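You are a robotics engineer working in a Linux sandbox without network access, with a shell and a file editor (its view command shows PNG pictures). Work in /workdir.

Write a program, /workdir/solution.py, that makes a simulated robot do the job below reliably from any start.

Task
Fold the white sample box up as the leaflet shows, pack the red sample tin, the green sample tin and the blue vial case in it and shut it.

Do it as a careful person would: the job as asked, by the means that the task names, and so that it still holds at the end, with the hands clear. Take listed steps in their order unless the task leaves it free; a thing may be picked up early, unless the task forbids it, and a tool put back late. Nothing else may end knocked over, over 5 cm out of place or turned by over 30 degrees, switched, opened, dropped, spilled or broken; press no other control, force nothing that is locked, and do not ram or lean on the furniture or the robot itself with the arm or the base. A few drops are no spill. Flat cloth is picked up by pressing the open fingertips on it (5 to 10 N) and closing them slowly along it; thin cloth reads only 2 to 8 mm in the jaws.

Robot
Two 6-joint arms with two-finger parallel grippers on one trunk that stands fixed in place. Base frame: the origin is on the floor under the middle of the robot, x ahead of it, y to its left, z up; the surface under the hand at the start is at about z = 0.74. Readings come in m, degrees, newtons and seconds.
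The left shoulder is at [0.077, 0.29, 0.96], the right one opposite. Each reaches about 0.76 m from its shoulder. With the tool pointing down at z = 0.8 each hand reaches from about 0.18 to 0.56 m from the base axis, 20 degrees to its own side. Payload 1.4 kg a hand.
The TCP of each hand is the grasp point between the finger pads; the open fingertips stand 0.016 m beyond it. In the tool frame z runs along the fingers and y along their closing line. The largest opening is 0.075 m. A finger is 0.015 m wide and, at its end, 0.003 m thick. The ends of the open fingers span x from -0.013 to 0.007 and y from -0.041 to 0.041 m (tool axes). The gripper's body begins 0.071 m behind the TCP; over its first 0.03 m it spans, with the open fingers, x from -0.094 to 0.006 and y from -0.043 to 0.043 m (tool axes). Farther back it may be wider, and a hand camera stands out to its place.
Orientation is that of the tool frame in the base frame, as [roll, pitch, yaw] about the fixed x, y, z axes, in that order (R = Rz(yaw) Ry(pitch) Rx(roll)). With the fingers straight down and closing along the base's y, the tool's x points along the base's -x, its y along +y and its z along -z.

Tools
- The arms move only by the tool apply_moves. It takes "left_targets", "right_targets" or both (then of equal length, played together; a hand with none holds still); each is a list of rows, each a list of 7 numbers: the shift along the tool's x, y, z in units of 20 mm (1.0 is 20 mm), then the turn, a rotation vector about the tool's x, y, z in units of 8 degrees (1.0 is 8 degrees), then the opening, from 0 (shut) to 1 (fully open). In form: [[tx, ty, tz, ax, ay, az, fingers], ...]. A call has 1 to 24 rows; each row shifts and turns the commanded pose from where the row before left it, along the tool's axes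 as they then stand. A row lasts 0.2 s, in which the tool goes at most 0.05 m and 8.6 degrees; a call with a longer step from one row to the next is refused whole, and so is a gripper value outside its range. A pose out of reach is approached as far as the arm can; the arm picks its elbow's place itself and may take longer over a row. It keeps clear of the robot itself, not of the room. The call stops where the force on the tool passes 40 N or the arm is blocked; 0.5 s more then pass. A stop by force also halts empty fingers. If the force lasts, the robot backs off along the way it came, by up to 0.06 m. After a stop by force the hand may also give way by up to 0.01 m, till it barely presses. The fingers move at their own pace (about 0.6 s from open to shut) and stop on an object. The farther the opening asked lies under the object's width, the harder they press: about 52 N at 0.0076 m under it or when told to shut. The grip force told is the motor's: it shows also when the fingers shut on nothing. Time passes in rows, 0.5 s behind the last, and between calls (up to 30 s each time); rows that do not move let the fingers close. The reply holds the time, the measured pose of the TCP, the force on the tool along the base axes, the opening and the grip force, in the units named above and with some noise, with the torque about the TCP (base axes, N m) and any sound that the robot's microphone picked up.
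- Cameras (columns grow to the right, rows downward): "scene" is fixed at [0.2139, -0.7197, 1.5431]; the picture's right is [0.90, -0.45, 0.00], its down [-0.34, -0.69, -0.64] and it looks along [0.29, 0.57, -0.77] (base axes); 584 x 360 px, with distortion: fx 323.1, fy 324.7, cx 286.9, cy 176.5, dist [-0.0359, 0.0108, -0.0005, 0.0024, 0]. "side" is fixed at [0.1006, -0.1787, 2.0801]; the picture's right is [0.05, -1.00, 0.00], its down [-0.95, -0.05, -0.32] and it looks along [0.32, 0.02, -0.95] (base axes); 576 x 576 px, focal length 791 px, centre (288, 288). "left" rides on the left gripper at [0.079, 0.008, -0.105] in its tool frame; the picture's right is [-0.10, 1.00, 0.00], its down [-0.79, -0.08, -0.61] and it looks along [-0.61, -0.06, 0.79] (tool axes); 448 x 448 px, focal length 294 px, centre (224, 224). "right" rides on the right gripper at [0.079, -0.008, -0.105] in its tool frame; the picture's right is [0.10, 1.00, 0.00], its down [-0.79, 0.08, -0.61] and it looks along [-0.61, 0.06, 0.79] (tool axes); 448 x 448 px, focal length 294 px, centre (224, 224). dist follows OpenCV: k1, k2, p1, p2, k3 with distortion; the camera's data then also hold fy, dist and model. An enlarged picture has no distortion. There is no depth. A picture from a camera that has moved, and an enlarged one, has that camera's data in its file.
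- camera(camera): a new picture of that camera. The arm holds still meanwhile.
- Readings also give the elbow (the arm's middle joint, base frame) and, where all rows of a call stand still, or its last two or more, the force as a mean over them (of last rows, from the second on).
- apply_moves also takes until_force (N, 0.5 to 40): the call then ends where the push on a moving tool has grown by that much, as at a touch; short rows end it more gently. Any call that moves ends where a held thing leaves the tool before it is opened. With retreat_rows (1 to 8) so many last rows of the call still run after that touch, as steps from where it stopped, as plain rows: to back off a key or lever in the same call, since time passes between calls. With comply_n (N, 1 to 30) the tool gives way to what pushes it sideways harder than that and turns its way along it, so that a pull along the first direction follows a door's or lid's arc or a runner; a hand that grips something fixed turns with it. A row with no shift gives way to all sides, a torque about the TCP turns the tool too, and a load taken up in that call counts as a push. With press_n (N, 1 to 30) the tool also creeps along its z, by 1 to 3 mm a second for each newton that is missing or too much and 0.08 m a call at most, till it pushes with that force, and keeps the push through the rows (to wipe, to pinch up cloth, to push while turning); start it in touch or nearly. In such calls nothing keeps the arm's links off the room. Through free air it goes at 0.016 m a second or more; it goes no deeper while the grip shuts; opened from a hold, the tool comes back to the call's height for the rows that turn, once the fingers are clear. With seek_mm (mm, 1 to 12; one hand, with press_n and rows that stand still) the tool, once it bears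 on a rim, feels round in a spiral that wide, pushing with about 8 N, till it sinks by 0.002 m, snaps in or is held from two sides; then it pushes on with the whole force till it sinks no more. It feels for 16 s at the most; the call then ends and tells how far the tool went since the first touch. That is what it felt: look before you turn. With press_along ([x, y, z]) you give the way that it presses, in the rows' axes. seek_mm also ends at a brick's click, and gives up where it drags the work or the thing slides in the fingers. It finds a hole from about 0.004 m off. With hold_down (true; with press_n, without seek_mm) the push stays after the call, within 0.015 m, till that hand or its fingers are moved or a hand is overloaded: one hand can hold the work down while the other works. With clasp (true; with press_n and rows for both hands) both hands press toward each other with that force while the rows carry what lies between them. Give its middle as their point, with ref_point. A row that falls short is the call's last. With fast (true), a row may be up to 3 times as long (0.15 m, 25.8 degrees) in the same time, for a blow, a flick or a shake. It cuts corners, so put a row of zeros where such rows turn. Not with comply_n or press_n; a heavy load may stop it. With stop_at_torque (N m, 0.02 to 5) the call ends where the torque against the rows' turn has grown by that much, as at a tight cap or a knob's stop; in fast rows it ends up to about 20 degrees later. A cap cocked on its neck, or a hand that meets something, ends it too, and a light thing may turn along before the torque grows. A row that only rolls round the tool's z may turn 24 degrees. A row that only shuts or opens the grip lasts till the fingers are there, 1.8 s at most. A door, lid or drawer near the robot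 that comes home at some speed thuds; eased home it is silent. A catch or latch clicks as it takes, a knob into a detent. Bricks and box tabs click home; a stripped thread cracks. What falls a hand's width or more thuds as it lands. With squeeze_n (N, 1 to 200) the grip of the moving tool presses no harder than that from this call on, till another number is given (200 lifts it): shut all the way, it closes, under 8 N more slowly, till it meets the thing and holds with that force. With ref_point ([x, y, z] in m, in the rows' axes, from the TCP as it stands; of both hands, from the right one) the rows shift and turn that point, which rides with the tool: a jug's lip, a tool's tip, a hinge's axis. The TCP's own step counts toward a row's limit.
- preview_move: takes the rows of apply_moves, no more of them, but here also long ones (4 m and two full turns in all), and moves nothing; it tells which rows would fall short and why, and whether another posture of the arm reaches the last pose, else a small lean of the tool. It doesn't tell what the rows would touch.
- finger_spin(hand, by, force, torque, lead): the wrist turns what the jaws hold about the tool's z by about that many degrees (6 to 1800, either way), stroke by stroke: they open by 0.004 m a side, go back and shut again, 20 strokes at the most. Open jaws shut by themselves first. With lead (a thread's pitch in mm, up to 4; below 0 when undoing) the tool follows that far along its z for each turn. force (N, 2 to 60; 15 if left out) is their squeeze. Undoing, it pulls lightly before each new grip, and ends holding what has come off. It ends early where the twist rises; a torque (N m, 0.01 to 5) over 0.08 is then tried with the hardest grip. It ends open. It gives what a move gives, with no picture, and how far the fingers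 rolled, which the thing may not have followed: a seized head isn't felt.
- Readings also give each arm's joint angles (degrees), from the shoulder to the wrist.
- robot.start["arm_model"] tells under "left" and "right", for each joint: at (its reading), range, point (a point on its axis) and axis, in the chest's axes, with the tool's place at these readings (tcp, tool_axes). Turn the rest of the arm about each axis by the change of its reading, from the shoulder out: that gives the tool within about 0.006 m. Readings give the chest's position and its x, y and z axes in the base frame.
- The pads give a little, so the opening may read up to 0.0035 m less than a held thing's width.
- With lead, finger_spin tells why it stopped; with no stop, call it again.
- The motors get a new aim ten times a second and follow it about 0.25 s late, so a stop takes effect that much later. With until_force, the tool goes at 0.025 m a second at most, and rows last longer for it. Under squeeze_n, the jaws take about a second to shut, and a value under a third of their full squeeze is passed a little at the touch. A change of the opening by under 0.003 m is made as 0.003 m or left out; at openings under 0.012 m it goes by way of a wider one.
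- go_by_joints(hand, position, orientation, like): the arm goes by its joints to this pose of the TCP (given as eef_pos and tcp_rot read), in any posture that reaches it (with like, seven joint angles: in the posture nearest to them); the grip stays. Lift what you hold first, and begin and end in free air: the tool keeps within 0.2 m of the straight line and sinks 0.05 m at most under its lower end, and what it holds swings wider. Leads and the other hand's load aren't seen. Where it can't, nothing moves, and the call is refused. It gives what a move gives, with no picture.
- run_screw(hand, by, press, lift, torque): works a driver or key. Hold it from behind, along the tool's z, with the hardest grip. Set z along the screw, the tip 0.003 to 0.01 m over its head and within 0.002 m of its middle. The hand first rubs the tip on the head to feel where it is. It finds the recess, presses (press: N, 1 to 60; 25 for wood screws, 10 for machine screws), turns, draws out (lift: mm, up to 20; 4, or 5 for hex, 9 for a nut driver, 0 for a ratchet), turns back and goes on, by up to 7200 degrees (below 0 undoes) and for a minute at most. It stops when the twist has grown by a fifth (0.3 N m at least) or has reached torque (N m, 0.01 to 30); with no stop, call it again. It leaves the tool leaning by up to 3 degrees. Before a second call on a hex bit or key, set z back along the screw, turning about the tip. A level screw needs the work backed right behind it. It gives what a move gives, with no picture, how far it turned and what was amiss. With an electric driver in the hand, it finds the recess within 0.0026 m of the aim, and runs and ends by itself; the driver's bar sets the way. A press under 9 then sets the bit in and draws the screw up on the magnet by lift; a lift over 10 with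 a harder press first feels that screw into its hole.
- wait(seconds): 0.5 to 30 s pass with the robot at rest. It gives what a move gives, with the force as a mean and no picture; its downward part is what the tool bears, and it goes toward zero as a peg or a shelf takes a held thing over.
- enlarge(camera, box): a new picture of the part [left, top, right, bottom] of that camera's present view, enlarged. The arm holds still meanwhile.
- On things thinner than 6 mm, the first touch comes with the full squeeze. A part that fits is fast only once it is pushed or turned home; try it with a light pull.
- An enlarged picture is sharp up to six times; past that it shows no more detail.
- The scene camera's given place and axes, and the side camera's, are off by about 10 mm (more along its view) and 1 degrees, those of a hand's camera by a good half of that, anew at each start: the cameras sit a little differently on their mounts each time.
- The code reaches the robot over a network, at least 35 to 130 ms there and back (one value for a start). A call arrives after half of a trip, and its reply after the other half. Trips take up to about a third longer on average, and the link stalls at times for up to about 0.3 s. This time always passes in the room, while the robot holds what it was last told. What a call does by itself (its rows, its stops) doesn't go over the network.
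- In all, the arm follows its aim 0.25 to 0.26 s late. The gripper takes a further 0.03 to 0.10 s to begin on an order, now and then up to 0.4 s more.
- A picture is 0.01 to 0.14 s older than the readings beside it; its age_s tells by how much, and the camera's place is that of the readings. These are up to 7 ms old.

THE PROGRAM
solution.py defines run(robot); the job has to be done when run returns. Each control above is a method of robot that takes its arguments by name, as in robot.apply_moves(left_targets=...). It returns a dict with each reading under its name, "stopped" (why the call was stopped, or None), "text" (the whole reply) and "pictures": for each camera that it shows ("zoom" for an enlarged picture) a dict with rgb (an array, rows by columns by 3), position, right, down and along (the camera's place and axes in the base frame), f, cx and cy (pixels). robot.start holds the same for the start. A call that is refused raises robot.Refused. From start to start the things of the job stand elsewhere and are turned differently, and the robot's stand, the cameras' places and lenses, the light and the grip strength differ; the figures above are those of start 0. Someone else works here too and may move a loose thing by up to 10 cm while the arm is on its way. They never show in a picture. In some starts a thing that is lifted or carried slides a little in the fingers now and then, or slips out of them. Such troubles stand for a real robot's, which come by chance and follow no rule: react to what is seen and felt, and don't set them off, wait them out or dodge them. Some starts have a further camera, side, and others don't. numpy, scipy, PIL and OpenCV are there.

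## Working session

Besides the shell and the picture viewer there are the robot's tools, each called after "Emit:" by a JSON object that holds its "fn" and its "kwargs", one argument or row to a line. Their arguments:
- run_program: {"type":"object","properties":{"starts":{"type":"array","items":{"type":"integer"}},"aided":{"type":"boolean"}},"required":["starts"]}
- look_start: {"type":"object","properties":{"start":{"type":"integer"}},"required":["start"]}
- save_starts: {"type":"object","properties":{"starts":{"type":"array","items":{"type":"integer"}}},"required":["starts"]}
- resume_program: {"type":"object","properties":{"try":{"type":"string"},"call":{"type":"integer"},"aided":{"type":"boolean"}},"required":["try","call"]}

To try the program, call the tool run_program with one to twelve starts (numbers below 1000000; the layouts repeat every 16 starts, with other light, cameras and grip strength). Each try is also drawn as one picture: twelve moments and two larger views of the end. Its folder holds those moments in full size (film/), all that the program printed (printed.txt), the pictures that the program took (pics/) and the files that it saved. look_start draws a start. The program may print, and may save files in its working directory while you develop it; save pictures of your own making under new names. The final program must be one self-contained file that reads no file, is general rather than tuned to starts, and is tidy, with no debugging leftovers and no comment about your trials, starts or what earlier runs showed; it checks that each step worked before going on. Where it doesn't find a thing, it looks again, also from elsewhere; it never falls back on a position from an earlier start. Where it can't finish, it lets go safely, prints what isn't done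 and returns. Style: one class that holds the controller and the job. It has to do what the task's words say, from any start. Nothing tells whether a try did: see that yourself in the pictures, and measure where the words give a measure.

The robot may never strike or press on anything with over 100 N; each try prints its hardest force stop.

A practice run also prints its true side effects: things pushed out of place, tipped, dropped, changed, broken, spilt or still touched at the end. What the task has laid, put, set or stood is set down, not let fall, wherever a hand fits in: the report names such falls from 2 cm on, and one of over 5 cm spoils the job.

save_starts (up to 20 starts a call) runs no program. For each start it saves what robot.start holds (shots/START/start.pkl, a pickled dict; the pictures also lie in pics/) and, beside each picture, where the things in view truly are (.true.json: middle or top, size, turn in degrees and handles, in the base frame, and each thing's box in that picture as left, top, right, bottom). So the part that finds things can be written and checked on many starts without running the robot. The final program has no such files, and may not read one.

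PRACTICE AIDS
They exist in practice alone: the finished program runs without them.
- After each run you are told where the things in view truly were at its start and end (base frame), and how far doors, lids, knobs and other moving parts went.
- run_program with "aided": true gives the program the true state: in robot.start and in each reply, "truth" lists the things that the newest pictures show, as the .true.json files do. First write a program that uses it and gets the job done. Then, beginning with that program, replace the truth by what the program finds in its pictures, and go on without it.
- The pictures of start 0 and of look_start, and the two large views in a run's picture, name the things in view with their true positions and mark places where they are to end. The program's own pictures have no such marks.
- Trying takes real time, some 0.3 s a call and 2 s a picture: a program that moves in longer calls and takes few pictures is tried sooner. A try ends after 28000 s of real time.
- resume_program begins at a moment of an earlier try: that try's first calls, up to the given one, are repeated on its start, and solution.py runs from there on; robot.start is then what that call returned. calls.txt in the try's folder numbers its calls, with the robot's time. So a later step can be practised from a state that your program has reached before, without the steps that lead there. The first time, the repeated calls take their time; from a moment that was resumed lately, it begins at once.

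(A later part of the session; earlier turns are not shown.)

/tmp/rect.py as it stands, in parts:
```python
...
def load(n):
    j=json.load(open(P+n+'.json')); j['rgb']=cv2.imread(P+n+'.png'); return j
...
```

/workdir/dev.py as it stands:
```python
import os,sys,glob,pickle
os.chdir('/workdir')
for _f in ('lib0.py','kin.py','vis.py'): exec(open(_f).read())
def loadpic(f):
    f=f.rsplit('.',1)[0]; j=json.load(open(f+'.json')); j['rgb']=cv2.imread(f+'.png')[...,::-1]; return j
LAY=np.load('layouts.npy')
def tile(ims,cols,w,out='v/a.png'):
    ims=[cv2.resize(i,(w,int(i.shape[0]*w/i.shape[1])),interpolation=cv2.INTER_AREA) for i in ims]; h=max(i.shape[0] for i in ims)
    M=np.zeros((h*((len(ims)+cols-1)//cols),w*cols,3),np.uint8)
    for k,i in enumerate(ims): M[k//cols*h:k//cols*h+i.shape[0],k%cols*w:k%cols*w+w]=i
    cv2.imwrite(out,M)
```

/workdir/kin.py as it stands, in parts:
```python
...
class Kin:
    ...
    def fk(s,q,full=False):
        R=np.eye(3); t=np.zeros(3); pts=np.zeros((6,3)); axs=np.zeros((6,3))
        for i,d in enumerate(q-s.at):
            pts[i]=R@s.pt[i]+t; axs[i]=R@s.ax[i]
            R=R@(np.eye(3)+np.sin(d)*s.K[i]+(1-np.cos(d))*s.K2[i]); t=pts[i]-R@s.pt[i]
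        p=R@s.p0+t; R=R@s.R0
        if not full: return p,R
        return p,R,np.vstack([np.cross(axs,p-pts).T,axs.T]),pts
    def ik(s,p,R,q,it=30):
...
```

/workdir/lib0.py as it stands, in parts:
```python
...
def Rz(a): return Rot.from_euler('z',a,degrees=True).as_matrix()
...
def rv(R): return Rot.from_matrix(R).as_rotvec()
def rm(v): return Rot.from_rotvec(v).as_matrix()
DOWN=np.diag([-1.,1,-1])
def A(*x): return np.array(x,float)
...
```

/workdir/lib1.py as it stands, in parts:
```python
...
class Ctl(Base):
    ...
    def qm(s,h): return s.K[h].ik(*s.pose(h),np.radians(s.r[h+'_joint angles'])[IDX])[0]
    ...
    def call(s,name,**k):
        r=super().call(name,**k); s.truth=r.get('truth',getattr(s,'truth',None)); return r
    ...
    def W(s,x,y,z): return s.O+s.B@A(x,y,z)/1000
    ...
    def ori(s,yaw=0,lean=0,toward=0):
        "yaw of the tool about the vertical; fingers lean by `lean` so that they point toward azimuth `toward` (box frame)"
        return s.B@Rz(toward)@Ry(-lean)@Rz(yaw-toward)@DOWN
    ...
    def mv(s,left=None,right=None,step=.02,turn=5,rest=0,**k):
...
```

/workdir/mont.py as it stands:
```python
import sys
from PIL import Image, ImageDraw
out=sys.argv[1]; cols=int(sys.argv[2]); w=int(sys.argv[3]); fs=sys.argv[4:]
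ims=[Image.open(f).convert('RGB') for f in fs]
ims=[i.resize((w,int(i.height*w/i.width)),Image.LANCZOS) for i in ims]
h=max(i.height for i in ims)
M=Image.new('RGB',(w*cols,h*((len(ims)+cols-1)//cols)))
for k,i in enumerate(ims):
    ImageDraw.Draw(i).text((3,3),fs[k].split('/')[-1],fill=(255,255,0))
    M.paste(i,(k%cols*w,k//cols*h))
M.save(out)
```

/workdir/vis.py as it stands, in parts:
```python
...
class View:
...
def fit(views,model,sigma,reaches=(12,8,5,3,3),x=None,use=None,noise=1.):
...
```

View /workdir/v/a.png

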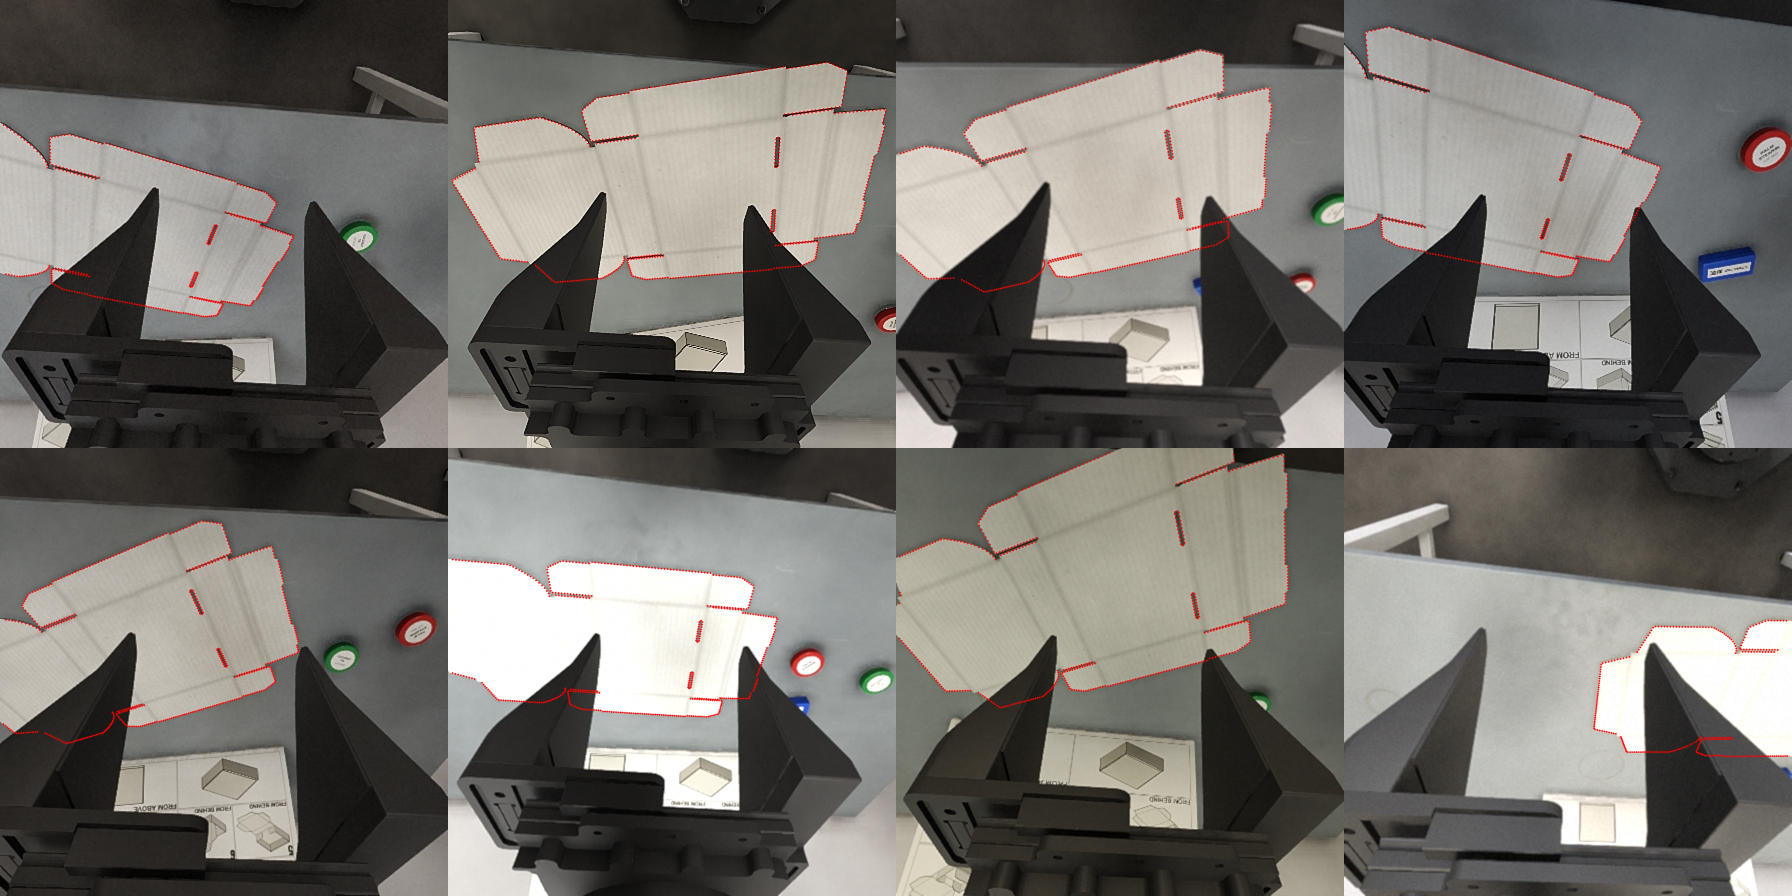

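```bash
cd /workdir; cat > e7.py <<'E'
def run(robot):
    s=Ctl(robot); L,R='left','right'; rng=np.random.default_rng(1); log=[]
    json.dump(robot.start['arm_model'],open('model.json','w'))
    def rec(h,kind,box=None):
        if box: s.call('enlarge',camera=h,box=box)
        else: s.call('camera',camera=h)
        log.append(dict(h=h,kind=kind,fr=s.fr[h].tolist(),q=s.qm(h).tolist(),qd=s.q[h].tolist(),w=s.r[h+'_width'],F=s.r[h+'_wrist_force'],T=s.r[h+'_torque']))
    for h,o,sg in ((R,L,-1),(L,R,1)):
        s.mv(**{o:[(A(.3,-sg*.4,.95),DOWN)]},step=.04,turn=8)
        s.mv(**{h:[(s.W(-20,-20,70),s.ori(0,0,0),1)]},step=.04,turn=8,rest=2)
        rec(h,'open'); rec(h,'z',[115,160,190,235]); rec(h,'z',[275,165,350,240])
        s.mv(**{h:[(None,None,0)]},rest=3); rec(h,'shut'); rec(h,'z',[190,170,265,245])
        for i in range(16):
            while True:
                p=s.W(rng.uniform(-90,110),rng.uniform(-130,110),rng.uniform(50,110)); Rr=s.ori(-sg*rng.uniform(-40,120),rng.uniform(0,40),-sg*rng.uniform(10,130))
                q,e=s.K[h].ik(p-Rr@TIP,Rr,s.q[h]); pts=s.K[h].fk(q,True)[3]
                if e<1e-5 and q[2]>.5 and pts[3][0]>.26 and (np.abs(q-s.K[h].rng.T)>.1).all() and (p+Rr@A(.08,0,-.12))[0]>.22: break
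            s.mv(**{h:[(p,Rr)]},step=.04,turn=7,rest=2); rec(h,'free')
        for Rr in (s.ori(0,0,0),s.ori(-sg*60,25,-sg*60),s.ori(0,30,-sg*90)):
            s.mv(**{h:[(s.W(-20,0,35),Rr)]},rest=1); rec(h,'free')
            s.mv(**{h:[s.W(-20,0,-6)]},step=.008); rec(h,'touch')
        s.mv(**{h:[s.W(-20,0,120)]})
    json.dump(log,open('log.json','w'))
E
cat lib0.py kin.py lib1.py e7.py > solution.py
```

```text
(no output)
```

Emit:
{"fn": "run_program", "kwargs": {
  "starts": [1,15,7],
  "aided": true
}}

```text
start 1: the program ran to its end; ended at 163 s after 109 calls; force stops 0; side effects: none; picture: runs/010_start1/film.png
truly, at the start (base frame, m): white sample box middle [0.413, -0.06, 0.741], turned -168.0 degrees; red sample tin middle [0.609, 0.261, 0.75], turned -163.0 degrees; white sample box inside top [0.413, -0.062, 0.743], turned -168.0 degrees; green sample tin middle [0.442, 0.226, 0.75], turned -116.0 degrees; blue vial case middle [0.313, 0.186, 0.75], turned -86.0 degrees; white sample box right side middle [0.304, -0.084, 0.741], turned to 0.0 degrees (shut 90.0, open 0.0); white sample box right back ear middle [0.327, -0.187, 0.741], turned to 0.0 degrees (shut 90.0, open 0.0); white sample box back wall middle [0.435, -0.164, 0.741], turned to -0.0 degrees (shut 90.0, open 0.0); white sample box right front ear middle [0.281, 0.021, 0.741], turned to -0.0 degrees (shut 90.0, open 0.0); white sample box inner wall middle [0.378, 0.098, 0.741], turned to 0.0 degrees (shut 90.0, open 0.0); white sample box front wall middle [0.39, 0.044, 0.741], turned to -0.0 degrees (shut 90.0, open 0.0); white sample box right lid wing middle [0.359, -0.287, 0.741], turned to 0.0 degrees (shut 90.0, open 0.0); white sample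 box wall top middle [0.384, 0.071, 0.741], turned to -0.0 degrees (shut 90.0, open 0.0); white sample box lid middle [0.457, -0.263, 0.741], turned to 0.0 degrees (shut 90.0, open 0.0); white sample box left side middle [0.521, -0.036, 0.741], turned to 0.0 degrees (shut 90.0, open 0.0); white sample box left back ear middle [0.544, -0.139, 0.741], turned to 0.0 degrees (shut 90.0, open 0.0)
truly, at the end (base frame, m): white sample box middle [0.412, -0.06, 0.741], turned -168.0 degrees; red sample tin middle [0.609, 0.261, 0.75], turned -163.0 degrees; white sample box inside top [0.412, -0.061, 0.743], turned -168.0 degrees; green sample tin middle [0.442, 0.226, 0.75], turned -116.0 degrees; blue vial case middle [0.313, 0.186, 0.75], turned -86.0 degrees; white sample box front wall middle [0.389, 0.044, 0.742], turned to 0.0 degrees (shut 90.0, open 0.0); white sample box right side middle [0.303, -0.083, 0.742], turned to 0.0 degrees (shut 90.0, open 0.0); white sample box wall top middle [0.383, 0.071, 0.742], turned to -0.0 degrees (shut 90.0, open 0.0); white sample box back wall middle [0.435, -0.163, 0.742], turned to 0.1 degrees (shut 90.0, open 0.0); white sample box left side middle [0.521, -0.036, 0.742], turned to 0.0 degrees (shut 90.0, open 0.0); white sample box right front ear middle [0.281, 0.022, 0.742], turned to 0.0 degrees (shut 90.0, open 0.0); white sample box inner wall middle [0.377, 0.098, 0.742], turned to -0.0 degrees (shut 90.0, open 0.0); white sample box left front ear middle [0.497, 0.069, 0.742], turned to 0.0 degrees (shut 90.0, open 0.0); white sample box right back ear middle [0.326, -0.187, 0.742], turned to 0.0 degrees (shut 90.0, open 0.0); white sample box left back ear middle [0.543, -0.139, 0.742], turned to 0.0 degrees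 (shut 90.0, open 0.0); white sample box lid middle [0.457, -0.262, 0.742], turned to -0.1 degrees (shut 90.0, open 0.0)
truly, parts that move: white sample box right side turns from 90 (shut) to 0 (open) degrees: 0 at the start, 0 to 0 on the way, 0 at the end; white sample box right back ear turns from 90 (shut) to 0 (open) degrees: 0 at the start, 0 to 0 on the way, 0 at the end; white sample box back wall turns from 90 (shut) to 0 (open) degrees: -0 at the start, -0 to 0.2 on the way, 0.1 at the end; white sample box right front ear turns from 90 (shut) to 0 (open) degrees: -0 at the start, -0 to -0 on the way, 0 at the end; white sample box inner wall turns from 90 (shut) to 0 (open) degrees: 0 at the start, 0 to 0 on the way, -0 at the end; white sample box front wall turns from 90 (shut) to 0 (open) degrees: -0 at the start, -0 to -0 on the way, 0 at the end; white sample box right lid wing turns from 90 (shut) to 0 (open) degrees: 0 at the start, 0 to 0 on the way, 0 at the end; white sample box wall top turns from 90 (shut) to 0 (open) degrees: -0 at the start, -0 to -0 on the way, -0 at the end
IK left 0.0087 [45. 80. 10. 88. 90. 57.]
IK left 0.0087 [45. 80. 10. 88. 90. 57.]
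IK left 0.0115 [45. 80. 10. 88. 93. 51.]
IK left 0.0137 [45. 80. 10. 88. 96. 45.]
IK left 0.0151 [45. 79. 10. 88. 98. 39.]
IK left 0.0159 [ 46.  79.  10.  88. 101.  33.]
IK left 0.0143 [ 46.  79.  10.  87. 104.  27.]
IK left 0.0096 [ 46.  79.  10.  86. 106.  21.]

start 15: the program ran to its end; ended at 151 s after 110 calls; force stops 0; side effects: none; picture: runs/010_start15/film.png
truly, at the start (base frame, m): white sample box middle [0.353, -0.045, 0.741], turned -172.0 degrees; red sample tin middle [0.588, 0.24, 0.75], turned 145.0 degrees; white sample box inside top [0.353, -0.047, 0.743], turned -172.0 degrees; green sample tin middle [0.267, 0.242, 0.75], turned -108.0 degrees; blue vial case middle [0.358, 0.295, 0.75], turned -3.0 degrees; white sample box right side middle [0.243, -0.061, 0.741], turned to 0.0 degrees (shut 90.0, open 0.0); white sample box right front ear middle [0.228, 0.045, 0.741], turned to -0.0 degrees (shut 90.0, open 0.0); white sample box front wall middle [0.338, 0.06, 0.741], turned to -0.0 degrees (shut 90.0, open 0.0); white sample box wall top middle [0.334, 0.088, 0.741], turned to -0.0 degrees (shut 90.0, open 0.0); white sample box inner wall middle [0.33, 0.115, 0.741], turned to 0.0 degrees (shut 90.0, open 0.0); white sample box right back ear middle [0.258, -0.166, 0.741], turned to 0.0 degrees (shut 90.0, open 0.0); white sample box back wall middle [0.368, -0.15, 0.741], turned to -0.0 degrees (shut 90.0, open 0.0); white sample box left side middle [0.463, -0.029, 0.741], turned to 0.0 degrees (shut 90.0, open 0.0); white sample box left front ear middle [0.447, 0.077, 0.741], turned to -0.0 degrees (shut 90.0, open 0.0); white sample box left back ear middle [0.478, -0.134, 0.741], turned to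 0.0 degrees (shut 90.0, open 0.0); white sample box right lid wing middle [0.283, -0.268, 0.741], turned to 0.0 degrees (shut 90.0, open 0.0)
truly, at the end (base frame, m): white sample box middle [0.353, -0.046, 0.741], turned -172.0 degrees; red sample tin middle [0.588, 0.24, 0.75], turned 145.0 degrees; white sample box inside top [0.353, -0.048, 0.743], turned -172.0 degrees; green sample tin middle [0.267, 0.242, 0.75], turned -108.0 degrees; blue vial case middle [0.358, 0.295, 0.75], turned -3.0 degrees; white sample box right side middle [0.243, -0.062, 0.742], turned to 0.0 degrees (shut 90.0, open 0.0); white sample box front wall middle [0.338, 0.059, 0.742], turned to 0.0 degrees (shut 90.0, open 0.0); white sample box back wall middle [0.368, -0.152, 0.742], turned to 0.0 degrees (shut 90.0, open 0.0); white sample box wall top middle [0.334, 0.086, 0.742], turned to -0.0 degrees (shut 90.0, open 0.0); white sample box left side middle [0.463, -0.03, 0.742], turned to 0.0 degrees (shut 90.0, open 0.0); white sample box right front ear middle [0.228, 0.044, 0.742], turned to -0.0 degrees (shut 90.0, open 0.0); white sample box right back ear middle [0.258, -0.167, 0.742], turned to 0.0 degrees (shut 90.0, open 0.0); white sample box inner wall middle [0.33, 0.113, 0.742], turned to -0.0 degrees (shut 90.0, open 0.0); white sample box left front ear middle [0.447, 0.076, 0.742], turned to -0.0 degrees (shut 90.0, open 0.0); white sample box left back ear middle [0.478, -0.135, 0.742], turned to 0.0 degrees (shut 90.0, open 0.0); white sample box lid flap middle [0.397, -0.347, 0.741], turned to 0.0 degrees (shut 90.0, open 0.0)
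truly, parts that move: white sample box right side turns from 90 (shut) to 0 (open) degrees: 0 at the start, 0 to 0 on the way, 0 at the end; white sample box right front ear turns from 90 (shut) to 0 (open) degrees: -0 at the start, -0 to -0 on the way, -0 at the end; white sample box front wall turns from 90 (shut) to 0 (open) degrees: -0 at the start, -0 to -0 on the way, 0 at the end; white sample box wall top turns from 90 (shut) to 0 (open) degrees: -0 at the start, -0 to -0 on the way, -0 at the end; white sample box inner wall turns from 90 (shut) to 0 (open) degrees: 0 at the start, 0 to 0 on the way, -0 at the end; white sample box right back ear turns from 90 (shut) to 0 (open) degrees: 0 at the start, 0 to 0 on the way, 0 at the end; white sample box back wall turns from 90 (shut) to 0 (open) degrees: -0 at the start, -0 to -0 on the way, 0 at the end; white sample box left side turns from 90 (shut) to 0 (open) degrees: 0 at the start, 0 to 0 on the way, 0 at the end

start 7: the program ran to its end; ended at 159 s after 108 calls; force stops 3, the hardest at 40 N; side effects: none; picture: runs/010_start7/film.png
truly, at the start (base frame, m): white sample box middle [0.459, -0.033, 0.741], turned -174.0 degrees; red sample tin middle [0.415, 0.246, 0.75], turned 111.0 degrees; white sample box inside top [0.459, -0.035, 0.743], turned -174.0 degrees; green sample tin middle [0.63, 0.142, 0.75], turned 32.0 degrees; blue vial case middle [0.657, 0.014, 0.75], turned -66.0 degrees; white sample box inner wall middle [0.443, 0.128, 0.741], turned to 0.0 degrees (shut 90.0, open 0.0); white sample box right front ear middle [0.338, 0.063, 0.741], turned to -0.0 degrees (shut 90.0, open 0.0); white sample box wall top middle [0.446, 0.1, 0.741],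 turned to -0.0 degrees (shut 90.0, open 0.0); white sample box front wall middle [0.449, 0.073, 0.741], turned to -0.0 degrees (shut 90.0, open 0.0); white sample box right lid wing middle [0.379, -0.253, 0.741], turned to 0.0 degrees (shut 90.0, open 0.0); white sample box right side middle [0.348, -0.044, 0.741], turned to 0.0 degrees (shut 90.0, open 0.0); white sample box left front ear middle [0.559, 0.085, 0.741], turned to -0.0 degrees (shut 90.0, open 0.0); white sample box lid flap middle [0.489, -0.335, 0.741], turned to 0.0 degrees (shut 90.0, open 0.0); white sample box lid middle [0.48, -0.239, 0.741], turned to 0.0 degrees (shut 90.0, open 0.0); white sample box right back ear middle [0.359, -0.149, 0.741], turned to 0.0 degrees (shut 90.0, open 0.0); white sample box left side middle [0.57, -0.022, 0.741], turned to 0.0 degrees (shut 90.0, open 0.0)
truly, at the end (base frame, m): white sample box middle [0.503, -0.068, 0.741], turned 177.0 degrees; red sample tin middle [0.415, 0.246, 0.75], turned 111.0 degrees; white sample box inside top [0.503, -0.069, 0.743], turned 177.0 degrees; green sample tin middle [0.63, 0.142, 0.75], turned 32.0 degrees; blue vial case middle [0.671, 0.011, 0.75], turned -78.0 degrees; white sample box right front ear middle [0.398, 0.046, 0.742], turned to -0.0 degrees (shut 90.0, open 0.0); white sample box wall top middle [0.511, 0.066, 0.742], turned to 0.1 degrees (shut 90.0, open 0.0); white sample box front wall middle [0.509, 0.038, 0.741], turned to -0.0 degrees (shut 90.0, open 0.0); white sample box right side middle [0.392, -0.061, 0.742], turned to 0.0 degrees (shut 90.0, open 0.0); white sample box inner wall middle [0.512, 0.094, 0.742], turned to 0.1 degrees (shut 90.0, open 0.0); white sample box right back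 ear middle [0.386, -0.167, 0.742], turned to 0.1 degrees (shut 90.0, open 0.0); white sample box left front ear middle [0.62, 0.033, 0.742], turned to 0.1 degrees (shut 90.0, open 0.0); white sample box back wall middle [0.497, -0.174, 0.741], turned to 0.0 degrees (shut 90.0, open 0.0); white sample box left side middle [0.614, -0.074, 0.742], turned to 0.3 degrees (shut 90.0, open 0.0); white sample box right lid wing middle [0.39, -0.272, 0.742], turned to 0.1 degrees (shut 90.0, open 0.0); white sample box lid flap middle [0.486, -0.371, 0.742], turned to 0.0 degrees (shut 90.0, open 0.0)
truly, parts that move: white sample box inner wall turns from 90 (shut) to 0 (open) degrees: 0 at the start, 0 to 0.1 on the way, 0.1 at the end; white sample box right front ear turns from 90 (shut) to 0 (open) degrees: -0 at the start, -0.1 to 0.2 on the way, -0 at the end; white sample box wall top turns from 90 (shut) to 0 (open) degrees: -0 at the start, -0 to 0.1 on the way, 0.1 at the end; white sample box front wall turns from 90 (shut) to 0 (open) degrees: -0 at the start, -0.1 to 0.1 on the way, -0 at the end; white sample box right lid wing turns from 90 (shut) to 0 (open) degrees: 0 at the start, 0 to 0.1 on the way, 0.1 at the end; white sample box right side turns from 90 (shut) to 0 (open) degrees: 0 at the start, 0 to 0.7 on the way, 0 at the end; white sample box left front ear turns from 90 (shut) to 0 (open) degrees: -0 at the start, -0 to 0.1 on the way, 0.1 at the end; white sample box lid flap turns from 90 (shut) to 0 (open) degrees: 0 at the start, 0 to 0 on the way, 0 at the end
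 90.  44.]
IK left 0.2604 [ 38. 118.   2.  88.  90.  44.]
IK left 0.2555 [ 38. 118.   2.  88.  90.  44.]
   MSG 98 stops so far: 3, the hardest at 40 N
IK left 0.2608 [ 38. 118.   2.  88.  90.  40.]
IK left 0.2661 [ 39. 118.   2.  88.  91.  36.]
IK left 0.2714 [ 39. 118.   2.  88.  91.  32.]
IK left 0.2766 [ 40. 118.   2.  88.  91.  27.]
IK left 0.2819 [ 40. 118.   2.  88.  91.  23.]
IK left 0.2871 [ 40. 118.   2.  88.  91.  19.]
IK left 0.2924 [ 40. 118.   2.  88.  91.  15.]
IK left 0.2976 [ 41. 118.   2.  88.  90.  10.]
IK left 0.3028 [ 41. 118.   2.  88.  89.   6.]
IK left 0.3079 [ 41. 118.   2.  88.  89.   2.]
IK left 0.313 [ 41. 118.   2.  88.  88.  -3.]
IK left 0.318 [ 41. 118.   2.  88.  87.  -7.]
IK left 0.323 [ 41. 118.   2.  88.  86. -12.]
   MSG 100 stops so far: 3, the hardest at 40 N
IK left 0.3182 [ 41. 118.   2.  88.  85. -12.]
IK left 0.3137 [ 41. 118.   2.  88.  84. -12.]
IK left 0.3093 [ 40. 118.   2.  88.  84. -12.]
IK left 0.305 [ 40. 118.   2.  88.  84. -12.]
IK left 0.3009 [ 40. 118.   2.  88.  84. -12.]
IK left 0.2968 [ 40. 118.   2.  88.  84. -12.]
   MSG 102 stops so far: 3, the hardest at 40 N
IK left 0.2964 [ 40. 118.   2.  88.  83.  -9.]
IK left 0.2961 [ 39. 118.   2.  88.  81.  -5.]
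IK left 0.2956 [ 38. 118.   2.  88.  80.  -1.]
IK left 0.295 [ 37. 118.   2.  88.  78.   3.]
IK left 0.2943 [ 36. 118.   2.  88.  77.   7.]
IK left 0.2934 [ 35. 118.   2.  88.  76.  11.]
IK left 0.2923 [ 35. 118.   2.  88.  74.  15.]
IK left 0.2911 [ 34. 118.   2.  88.  73.  19.]
IK left 0.2898 [ 33. 118.   2.  88.  71.  23.]
IK left 0.2884 [ 32. 118.   2.  88.  70.  27.]
IK left 0.287 [ 31. 118.   2.  88.  69.  31.]
IK left 0.2856 [ 31. 118.   2.  88.  67.  35.]
IK left 0.2843 [ 30. 118.   2.  88.  66.  39.]
   MSG 104 stops so far: 3, the hardest at 40 N
IK left 0.2805 [ 30. 118.   2.  88.  66.  40.]
IK left 0.2762 [ 30. 118.   2.  88.  66.  40.]
IK left 0.2718 [ 30. 118.   2.  88.  66.  40.]
IK left 0.2674 [ 30. 118.   2.  88.  66.  40.]
IK left 0.2631 [ 30. 118.   2.  88.  66.  40.]
IK left 0.259 [ 30. 118.   2.  88.  66.  40.]
   MSG 106 stops so far: 3, the hardest at 40 N
IK left 0.2702 [ 30. 118.   2.  88.  66.  40.]
IK left 0.2821 [ 30. 118.   2.  88.  66.  40.]
IK left 0.2947 [ 30. 118.   2.  88.  66.  40.]
IK left 0.3078 [ 30. 118.   2.  88.  66.  40.]
IK left 0.3213 [ 30. 118.   2.  88.  66.  40.]
IK left 0.3353 [ 30. 118.   2.  88.  66.  40.]
IK left 0.3497 [ 30. 118.   2.  88.  66.  40.]
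   MSG 108 stops so far: 3, the hardest at 40 N
```

```bash
cd /workdir; d=$(ls -d runs/010_start1); ls $d/pics/*.png | wc -l; python3 mont.py v/a.png 6 300 $(ls runs/010_start{1,15}/pics/*zoom.png)
```

```text
58
```

View /workdir/v/a.png

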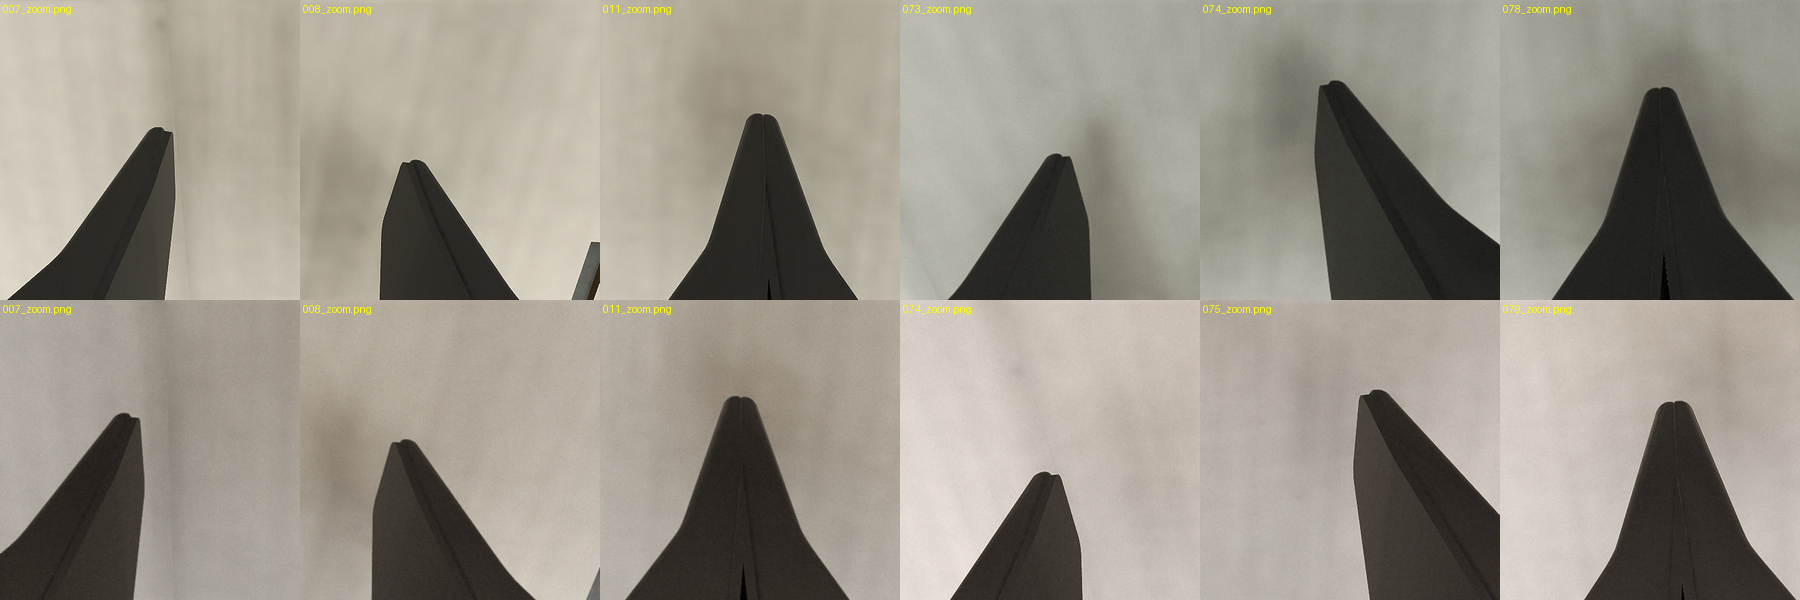

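```bash
cd /workdir
cat > /tmp/t2.py <<'E'
exec(open('/workdir/dev.py').read())
D={}
for s in (1,15,7):
  d=f'runs/010_start{s}'; log=json.load(open(d+'/log.json')); M=json.load(open(d+'/model.json')); fs=[f for f in sorted(glob.glob(d+'/pics/*.png')) if '/000_' not in f]
  O=A(*LAY[s,:2],.74); B=Rz(np.degrees(LAY[s,2])); assert len(fs)==len(log)
  for l,fn in zip(log,fs):
    h=l['h']; K=Kin(M[h],A(0,0,.96)); v=View(loadpic(fn)); l['fn']=fn
    tcp,Rt=K.fk(np.array(l['q'])); l['mount']=(Rt.T@(v.p-tcp),Rt.T@v.R)
    if l['kind']!='z':
      def model(x):
        R=rm(np.radians(x[3:])); return {},[(B.T@R@v.R,B.T@(tcp+R@(v.p-tcp)-O)*1000+B.T@x[:3])]
      f=max((fit([v],model,[10,10,10,3,3,3],(r,30,20,14,8,5,3,3)) for r in (30,50,70)),key=lambda f:f['n'])
      Rc,e=model(f['x'])[1][0]; l.update(cam=(O+B@e/1000,B@Rc),x=f['x'],cov=f['cov'],n=f['n'],of=f['of'])
      if s==1: print(h[0],l['kind'],np.round(f['x'],1),np.round(f['sd'].max(),1),f['n'],f['of'],round(f['rms'],2))
    D.setdefault((s,h),dict(M=M[h],log=[]))['log'].append(l)
pickle.dump(D,open('cal.pkl','wb'))
for k in D: print(k,D[k]['log'][0]['mount'][0],D[k]['log'][9]['mount'][0],np.degrees(rv(D[k]['log'][0]['mount'][1])))
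E
python3 /tmp/t2.py
```

```text
r open [ -8.4 -14.1  12.7  -1.6   3.3  -2.5] 0.4 159 159 0.27
r shut [ -8.7 -14.2  12.4  -1.6   3.4  -2.5] 0.3 231 231 0.27
r free [ 12.5 -29.3   4.5  -3.3   3.8  -2.7] 0.6 190 190 0.17
r free [-10.4  -8.9   7.9  -0.7   5.   -2.2] 1.0 188 188 0.23
r free [ -4.5 -24.8   8.9  -2.4   3.3  -2.8] 0.8 144 143 0.16
r free [ -3.1 -15.2  16.7  -1.5   4.   -2.7] 0.4 349 349 0.27
r free [  6.  -19.7   8.2  -1.4   4.7  -2.3] 0.5 308 308 0.29
r free [ -2.5 -12.   15.1  -1.9   4.2  -2.6] 0.5 279 279 0.26
r free [ -4.1 -19.8  10.3  -1.3   4.4  -2.5] 0.9 263 263 0.22
r free [  7.3 -27.7   8.1  -3.3   3.4  -2.6] 1.3 169 169 0.13
r free [  4.3 -20.7  -3.3   0.    5.9  -2. ] 0.6 310 310 0.31
r free [ -0.8 -22.1  -3.5   0.5   5.5  -2.1] 0.4 318 317 0.28
r free [ 11.9 -24.4   7.2  -2.8   3.7  -2.5] 0.8 186 186 0.17
r free [-11.4 -19.4  -3.4  -1.4   4.5  -1.7] 1.2 140 140 0.13
r free [-14.1 -10.1   5.8  -0.1   3.7  -3. ] 2.9 139 139 0.21
r free [-10.1  -5.7   7.1  -0.7   3.8  -3.1] 3.2 91 98 0.22
r free [  2.9 -30.5  -1.7  -2.2   4.6  -2.6] 1.0 204 204 0.2
r free [-11.7 -19.5   0.7  -1.1   4.1  -1.9] 1.1 167 167 0.23
r free [ -5.9 -16.4  12.3  -1.7   3.   -2.8] 0.8 201 202 0.29
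r touch [ -6.4 -16.9  13.2  -1.9   3.2  -2.9] 0.8 160 160 0.31
r free [ -2.6 -25.9  -0.   -1.7   4.8  -2.4] 1.0 163 163 0.17
r touch [ -1.7 -24.7   2.1  -1.5   4.5  -2.3] 2.2 130 131 0.2
r free [ -5.7 -16.8   9.6  -1.5   4.8  -2.1] 0.5 232 232 0.3
r touch [ -5.6 -17.5  11.1  -1.4   5.   -2.3] 0.5 189 189 0.33
l open [-10.5   2.5 -16.3   8.1   6.8  -3.5] 6.1 57 148 0.45
l shut [-6.3 13.7 -3.3  4.9 -0.8 -2.4] 1.0 188 196 0.22
l free [-3.6 11.5  0.3  6.1 -0.1 -0.5] 1.1 106 109 0.27
l free [ 0.6 18.1 -2.4  6.6 -1.1 -1.8] 0.8 200 200 0.31
l free [-0.8 10.7 -0.4  5.7  0.3 -2.6] 0.5 203 203 0.22
l free [ 3.5 18.3  0.7  6.9 -1.2 -2. ] 0.6 210 210 0.27
l free [ 2.7 18.6 -0.5  6.9 -1.5 -2.1] 1.0 170 170 0.24
l free [-4.8  4.6 -5.   5.6  1.2 -2. ] 1.9 127 127 0.28
l free [ 0.7 19.  -4.   6.1  0.1 -1.9] 0.3 284 287 0.21
l free [-1.   3.4 -1.2  4.8  0.7 -2.7] 1.1 137 137 0.19
l free [ 0.  14.3  4.6  6.1  0.5 -2.3] 0.4 309 309 0.25
l free [-2.1 15.3 -5.1  6.5 -0.2 -1.7] 0.3 241 241 0.29
l free [ 0.3 19.3 -7.4  6.8 -0.8 -1.1] 0.6 209 209 0.3
l free [ 2.2 10.9 -9.3  6.4 -1.6 -1.5] 0.8 222 246 0.38
l free [ 0.1 10.1 -2.9  5.7  0.1 -2. ] 0.7 253 254 0.39
l free [-1.9 16.6 -7.   6.4 -0.8 -1.3] 0.6 219 219 0.32
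l free [ 3.8 21.4 -1.2  6.7 -0.9 -1.2] 0.3 283 283 0.23
l free [ 0.5 16.2 -1.   6.7 -1.1 -1.5] 0.3 266 266 0.29
l free [-1.1  9.2 -0.5  5.6  0.1 -2.8] 1.0 164 164 0.25
l touch [-0.9 10.9  0.7  5.6  0.3 -2.6] 1.0 158 158 0.26
l free [-1.2 18.5 -6.7  6.6 -0.3 -0.9] 0.4 171 171 0.33
l touch [ 0.  19.2 -3.5  6.5 -0.5 -0.9] 0.4 172 172 0.3
l free [-3.2  9.  -7.4  5.7  0.8 -1.5] 1.0 162 174 0.24
l touch [-0.  11.  -4.4  5.2  0.6 -1.2] 1.2 145 152 0.3
(1, 'right') [ 0.0785 -0.007  -0.1034] [ 0.0781 -0.0074 -0.1031] [-30.6115 -27.7566  81.0697]
(1, 'left') [ 0.0793  0.007  -0.0998] [ 0.0781  0.0079 -0.105 ] [-28.407  -31.026   91.8544]
(15, 'right') [ 0.0789 -0.0076 -0.1048] [ 0.079  -0.0079 -0.1045] [-30.5314 -27.613   81.0276]
(15, 'left') [ 0.079   0.0064 -0.1052] [ 0.0784  0.0076 -0.1046] [-28.2874 -31.3384  91.767 ]
(7, 'right') [ 0.0794 -0.0082 -0.1045] [ 0.0794 -0.0083 -0.1047] [-30.6066 -27.6982  81.0562]
(7, 'left') [ 0.0788  0.009  -0.1043] [ 0.0791  0.0086 -0.104 ] [-28.4472 -31.4341  91.7705]
```

```bash
cd /workdir; cat > /tmp/t3.py <<'E'
exec(open('/workdir/dev.py').read())
from scipy.optimize import least_squares
D=pickle.load(open('cal.pkl','rb'))
def grav(K,q):
    p,R,J,pts=K.fk(q,True); ax=J[3:].T
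    ms=[(1,1.3,(pts[1]+pts[2])/2),(2,1.0,(pts[2]+pts[3])/2),(3,.45,(pts[3]+pts[4])/2),(4,.4,pts[5]),(5,.6,p+R@A(-.04,0,-.09))]
    return np.array([sum(np.cross(c-pts[j],A(0,0,-9.81*m))@ax[j] for k,m,c in ms if k>=j) for j in range(6)])
for key,d in D.items():
    s,h=key
    if key==(7,'left'): continue
    K=Kin(d['M'],A(0,0,.96)); st=pickle.load(open(f'shots/{s}/start.pkl','rb')); v=View(st['pictures'][h])
    Rt=Rot.from_euler('xyz',st[h+'_tcp_rot'],degrees=True).as_matrix(); mp,mR=Rt.T@(v.p-np.array(st[h+'_eef_pos'])),Rt.T@v.R
    L=[l for l in d['log'] if l['kind'] in('free','shut') and l['n']>.95*l['of']]
    for l in L:
        v=View(loadpic(l['fn'])); R=v.R@mR.T; l['qr']=K.ik(v.p-R@mp,R,np.array(l['q']))[0]; l['g']=grav(K,l['qr']); l['v']=v; l['tcp']=K.fk(np.array(l['q']))[0]
    def res(x,raw=False):
        out=[]
        for l in L:
            q=l['qr']+np.radians(x[:6]+x[12:18]*l['g']+x[18:24]*np.array(l['fr'])+x[24:30]*np.tanh(l['g']/.05))
            p,R=K.fk(q); cp=p+R@(mp+x[6:9]/1000); cR=R@rm(np.radians(x[9:12]))@mR
            dR=cR@l['v'].R.T; t=(cp-l['tcp']-dR@(l['v'].p-l['tcp']))*1000; e=np.r_[t,np.degrees(rv(dR))]-l['x']
            out.append(e if raw else np.linalg.solve(np.linalg.cholesky(l['cov']+np.diag([.3,.3,.3,.05,.05,.05])**2),e))
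        return np.array(out) if raw else np.r_[np.ravel(out),x/sig]
    print(key,len(L),'grav',np.mean([l['g'] for l in L],0))
    for name,fl,bl,gb in (('off',1e-4,1e-4,1e-4),('flex',1,1e-4,1e-4),('all',1,.5,.5)):
        sig=np.r_[[3]*6,[4]*3,[.5]*3,[fl]*6,[bl]*6,[gb]*6]
        x=least_squares(res,np.zeros(30),x_scale=sig,loss='soft_l1').x
        print('  ',name,'rms',np.round(res(x,True).std(0),2),'off',np.round(x[:6],1),'mount',np.round(x[6:12],1))
    print('     flex',np.round(x[12:18],2),'dir',np.round(x[18:24],2),'gsign',np.round(x[24:],2))
    d['x']=x; d['mount']=(mp,mR)
    for l in d['log']:
        if l['kind']=='touch':
            cp,cR=l['cam']; R=cR@mR.T@rm(-np.radians(x[9:12])); p=cp-R@(mp+x[6:9]/1000); print('     touch z',round((p+R@A(0,0,.016))[2]*1000-743,1),np.round(R[2],2),l['F'])
E
python3 /tmp/t3.py
```

```text
(1, 'right') 19 grav [ 0.      9.5741  4.6537  0.2617  0.1303 -0.0023]
   off rms [2.03 3.87 2.19 0.31 0.36 0.27] off [-1.5  2.9 -4.   5.3  0.   1.1] mount [ 11.5  -2.3 -11.   -0.5  -0.2   0.1]
   flex rms [1.32 3.72 1.34 0.45 0.32 0.26] off [-1.4  4.6 -4.3  5.7  0.   1.1] mount [11.7 -2.9 -9.5 -0.3 -0.1  0.1]
   all rms [1.33 2.45 1.05 0.37 0.31 0.23] off [-1.6  4.  -5.   5.4  0.1  0.9] mount [11.2 -2.6 -9.4 -0.1 -0.2  0.1]
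     flex [ 0.   -0.14  0.22  0.62  0.04 -0.09] dir [-0.28 -0.14 -0.   -0.21 -0.2  -0.12] gsign [ 0.    0.07 -0.07 -0.   -0.44 -0.94]
     touch z 1.0 [ 0.07 -0.03 -1.  ] [0.5, -0.5, 5.7]
     touch z 2.6 [-0.37  0.08 -0.93] [-3.2, -2.7, 13.6]
     touch z 1.4 [ 0.1   0.5  -0.86] [-0.2, -1.8, 5.3]
(1, 'left') 18 grav [ 0.     11.6675  5.0281  0.3528 -0.009   0.0011]
   off rms [1.43 3.16 2.31 0.46 0.3  0.3 ] off [ 0.1  3.4 -4.   4.4  4.8 -2.2] mount [ 3.4 -3.  -8.8  0.6  0.5  0.1]
   flex rms [1.06 2.87 1.87 0.54 0.31 0.25] off [ 0.1  4.7 -5.6  4.2  4.4 -2.3] mount [ 4.  -3.3 -5.9  0.2  0.4  0.1]
   all rms [1.19 2.61 1.65 0.61 0.33 0.22] off [ 0.1  3.5 -6.2  3.6  4.3 -2.3] mount [ 3.  -2.8 -5.5  0.3  0.7  0.1]
     flex [-0.   -0.07  0.52  1.41 -0.19 -0.09] dir [-0.11 -0.11  0.03 -0.03 -0.1   0.01] gsign [-0.    0.06 -0.08  0.42  0.09 -1.2 ]
     touch z 3.4 [-0.02  0.09 -1.  ] [2.2, -0.7, 6.9]
     touch z 4.6 [-0.36  0.08 -0.93] [-3.0, 3.2, 12.4]
     touch z 3.1 [ 0.02 -0.44 -0.9 ] [-2.6, 5.2, 11.5]
(15, 'right') 19 grav [ 0.      9.1887  4.5323  0.2384  0.1278 -0.004 ]
   off rms [1.63 3.28 1.41 0.36 0.64 0.25] off [-1.4  1.8 -1.7  2.2 -0.1 -1.8] mount [ 3.8  2.5 -8.7  0.1  1.  -0.1]
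   flex rms [1.04 2.7  1.29 0.42 0.47 0.25] off [-1.3  1.3 -1.5  3.1  0.5 -1.7] mount [ 4.1  0.9 -3.5 -0.2  0.8 -0.1]
   all rms [0.88 2.17 1.23 0.36 0.42 0.31] off [-1.2  2.5 -2.5  2.7  0.9 -1.6] mount [ 4.5  0.8 -6.8 -0.4  0.8 -0.1]
     flex [ 0.   -0.08  0.05  0.96  0.76  0.03] dir [-0.21 -0.11  0.01 -0.15 -0.02 -0.13] gsign [ 0.    0.05 -0.05  0.15 -0.93  0.16]
     touch z 0.7 [ 0.04 -0.04 -1.  ] [0.6, -1.1, 6.4]
     touch z 3.3 [-0.37  0.02 -0.93] [-3.5, -3.4, 17.8]
     touch z -0.1 [ 0.06  0.5  -0.87] [0.2, -2.9, 9.0]
(15, 'left') 20 grav [ 0.     10.5202  4.811   0.3688  0.0196 -0.0008]
   off rms [0.85 1.22 1.35 0.26 0.14 0.24] off [-0.1  0.7 -0.  -0.3  0.9 -0.4] mount [-0.  -6.1  0.3 -0.1  0.7  0.1]
   flex rms [0.92 1.19 1.23 0.26 0.12 0.24] off [-0.1 -0.2  0.9 -0.3  0.9 -0.5] mount [-0.  -6.4  1.8 -0.2  0.7  0.1]
   all rms [0.68 0.74 1.24 0.25 0.11 0.17] off [-0.  -0.6  1.3 -0.9  0.9 -0.5] mount [-0.8 -6.2  2.2 -0.2  0.7  0.1]
     flex [-0.    0.08 -0.17  0.06 -0.29  0.03] dir [-0.13 -0.06 -0.14 -0.1  -0.18  0.02] gsign [-0.   -0.02  0.03  0.48  0.04  0.17]
     touch z -0.4 [-0.01  0.01 -1.  ] [1.0, -0.4, 6.6]
     touch z 2.3 [-0.41  0.02 -0.91] [-1.0, 1.8, 13.0]
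     touch z -0.2 [ 0.02 -0.5  -0.86] [-1.4, 4.0, 8.4]
(7, 'right') 20 grav [ 0.     10.8851  4.8998  0.3288  0.1101 -0.002 ]
   off rms [1.59 1.94 1.66 0.35 0.3  0.2 ] off [-0.2  2.2 -2.5  2.4  1.3 -2.4] mount [-5.2  1.4  1.5 -0.8  0.3 -0.1]
   flex rms [1.34 1.82 1.24 0.34 0.37 0.22] off [-0.2  3.4 -3.3  2.9  1.5 -2.4] mount [-5.2  2.   1.8 -0.5  0.3 -0.1]
   all rms [1.21 1.37 1.32 0.31 0.35 0.22] off [-0.4  3.4 -2.7  3.   1.2 -2.6] mount [-6.1  2.2  2.1 -0.2  0.3 -0.1]
     flex [-0.   -0.08 -0.12  0.82 -1.55 -0.02] dir [-0.13 -0.16 -0.15 -0.1  -0.2  -0.13] gsign [-0.    0.06 -0.06 -0.02 -0.33 -0.12]
     touch z -2.1 [ 0.03 -0.03 -1.  ] [-1.3, -0.7, 4.9]
     touch z 0.4 [-0.38  0.01 -0.93] [-3.0, -1.8, 9.7]
     touch z -1.5 [ 0.02  0.49 -0.87] [-0.7, -2.1, 6.6]
```

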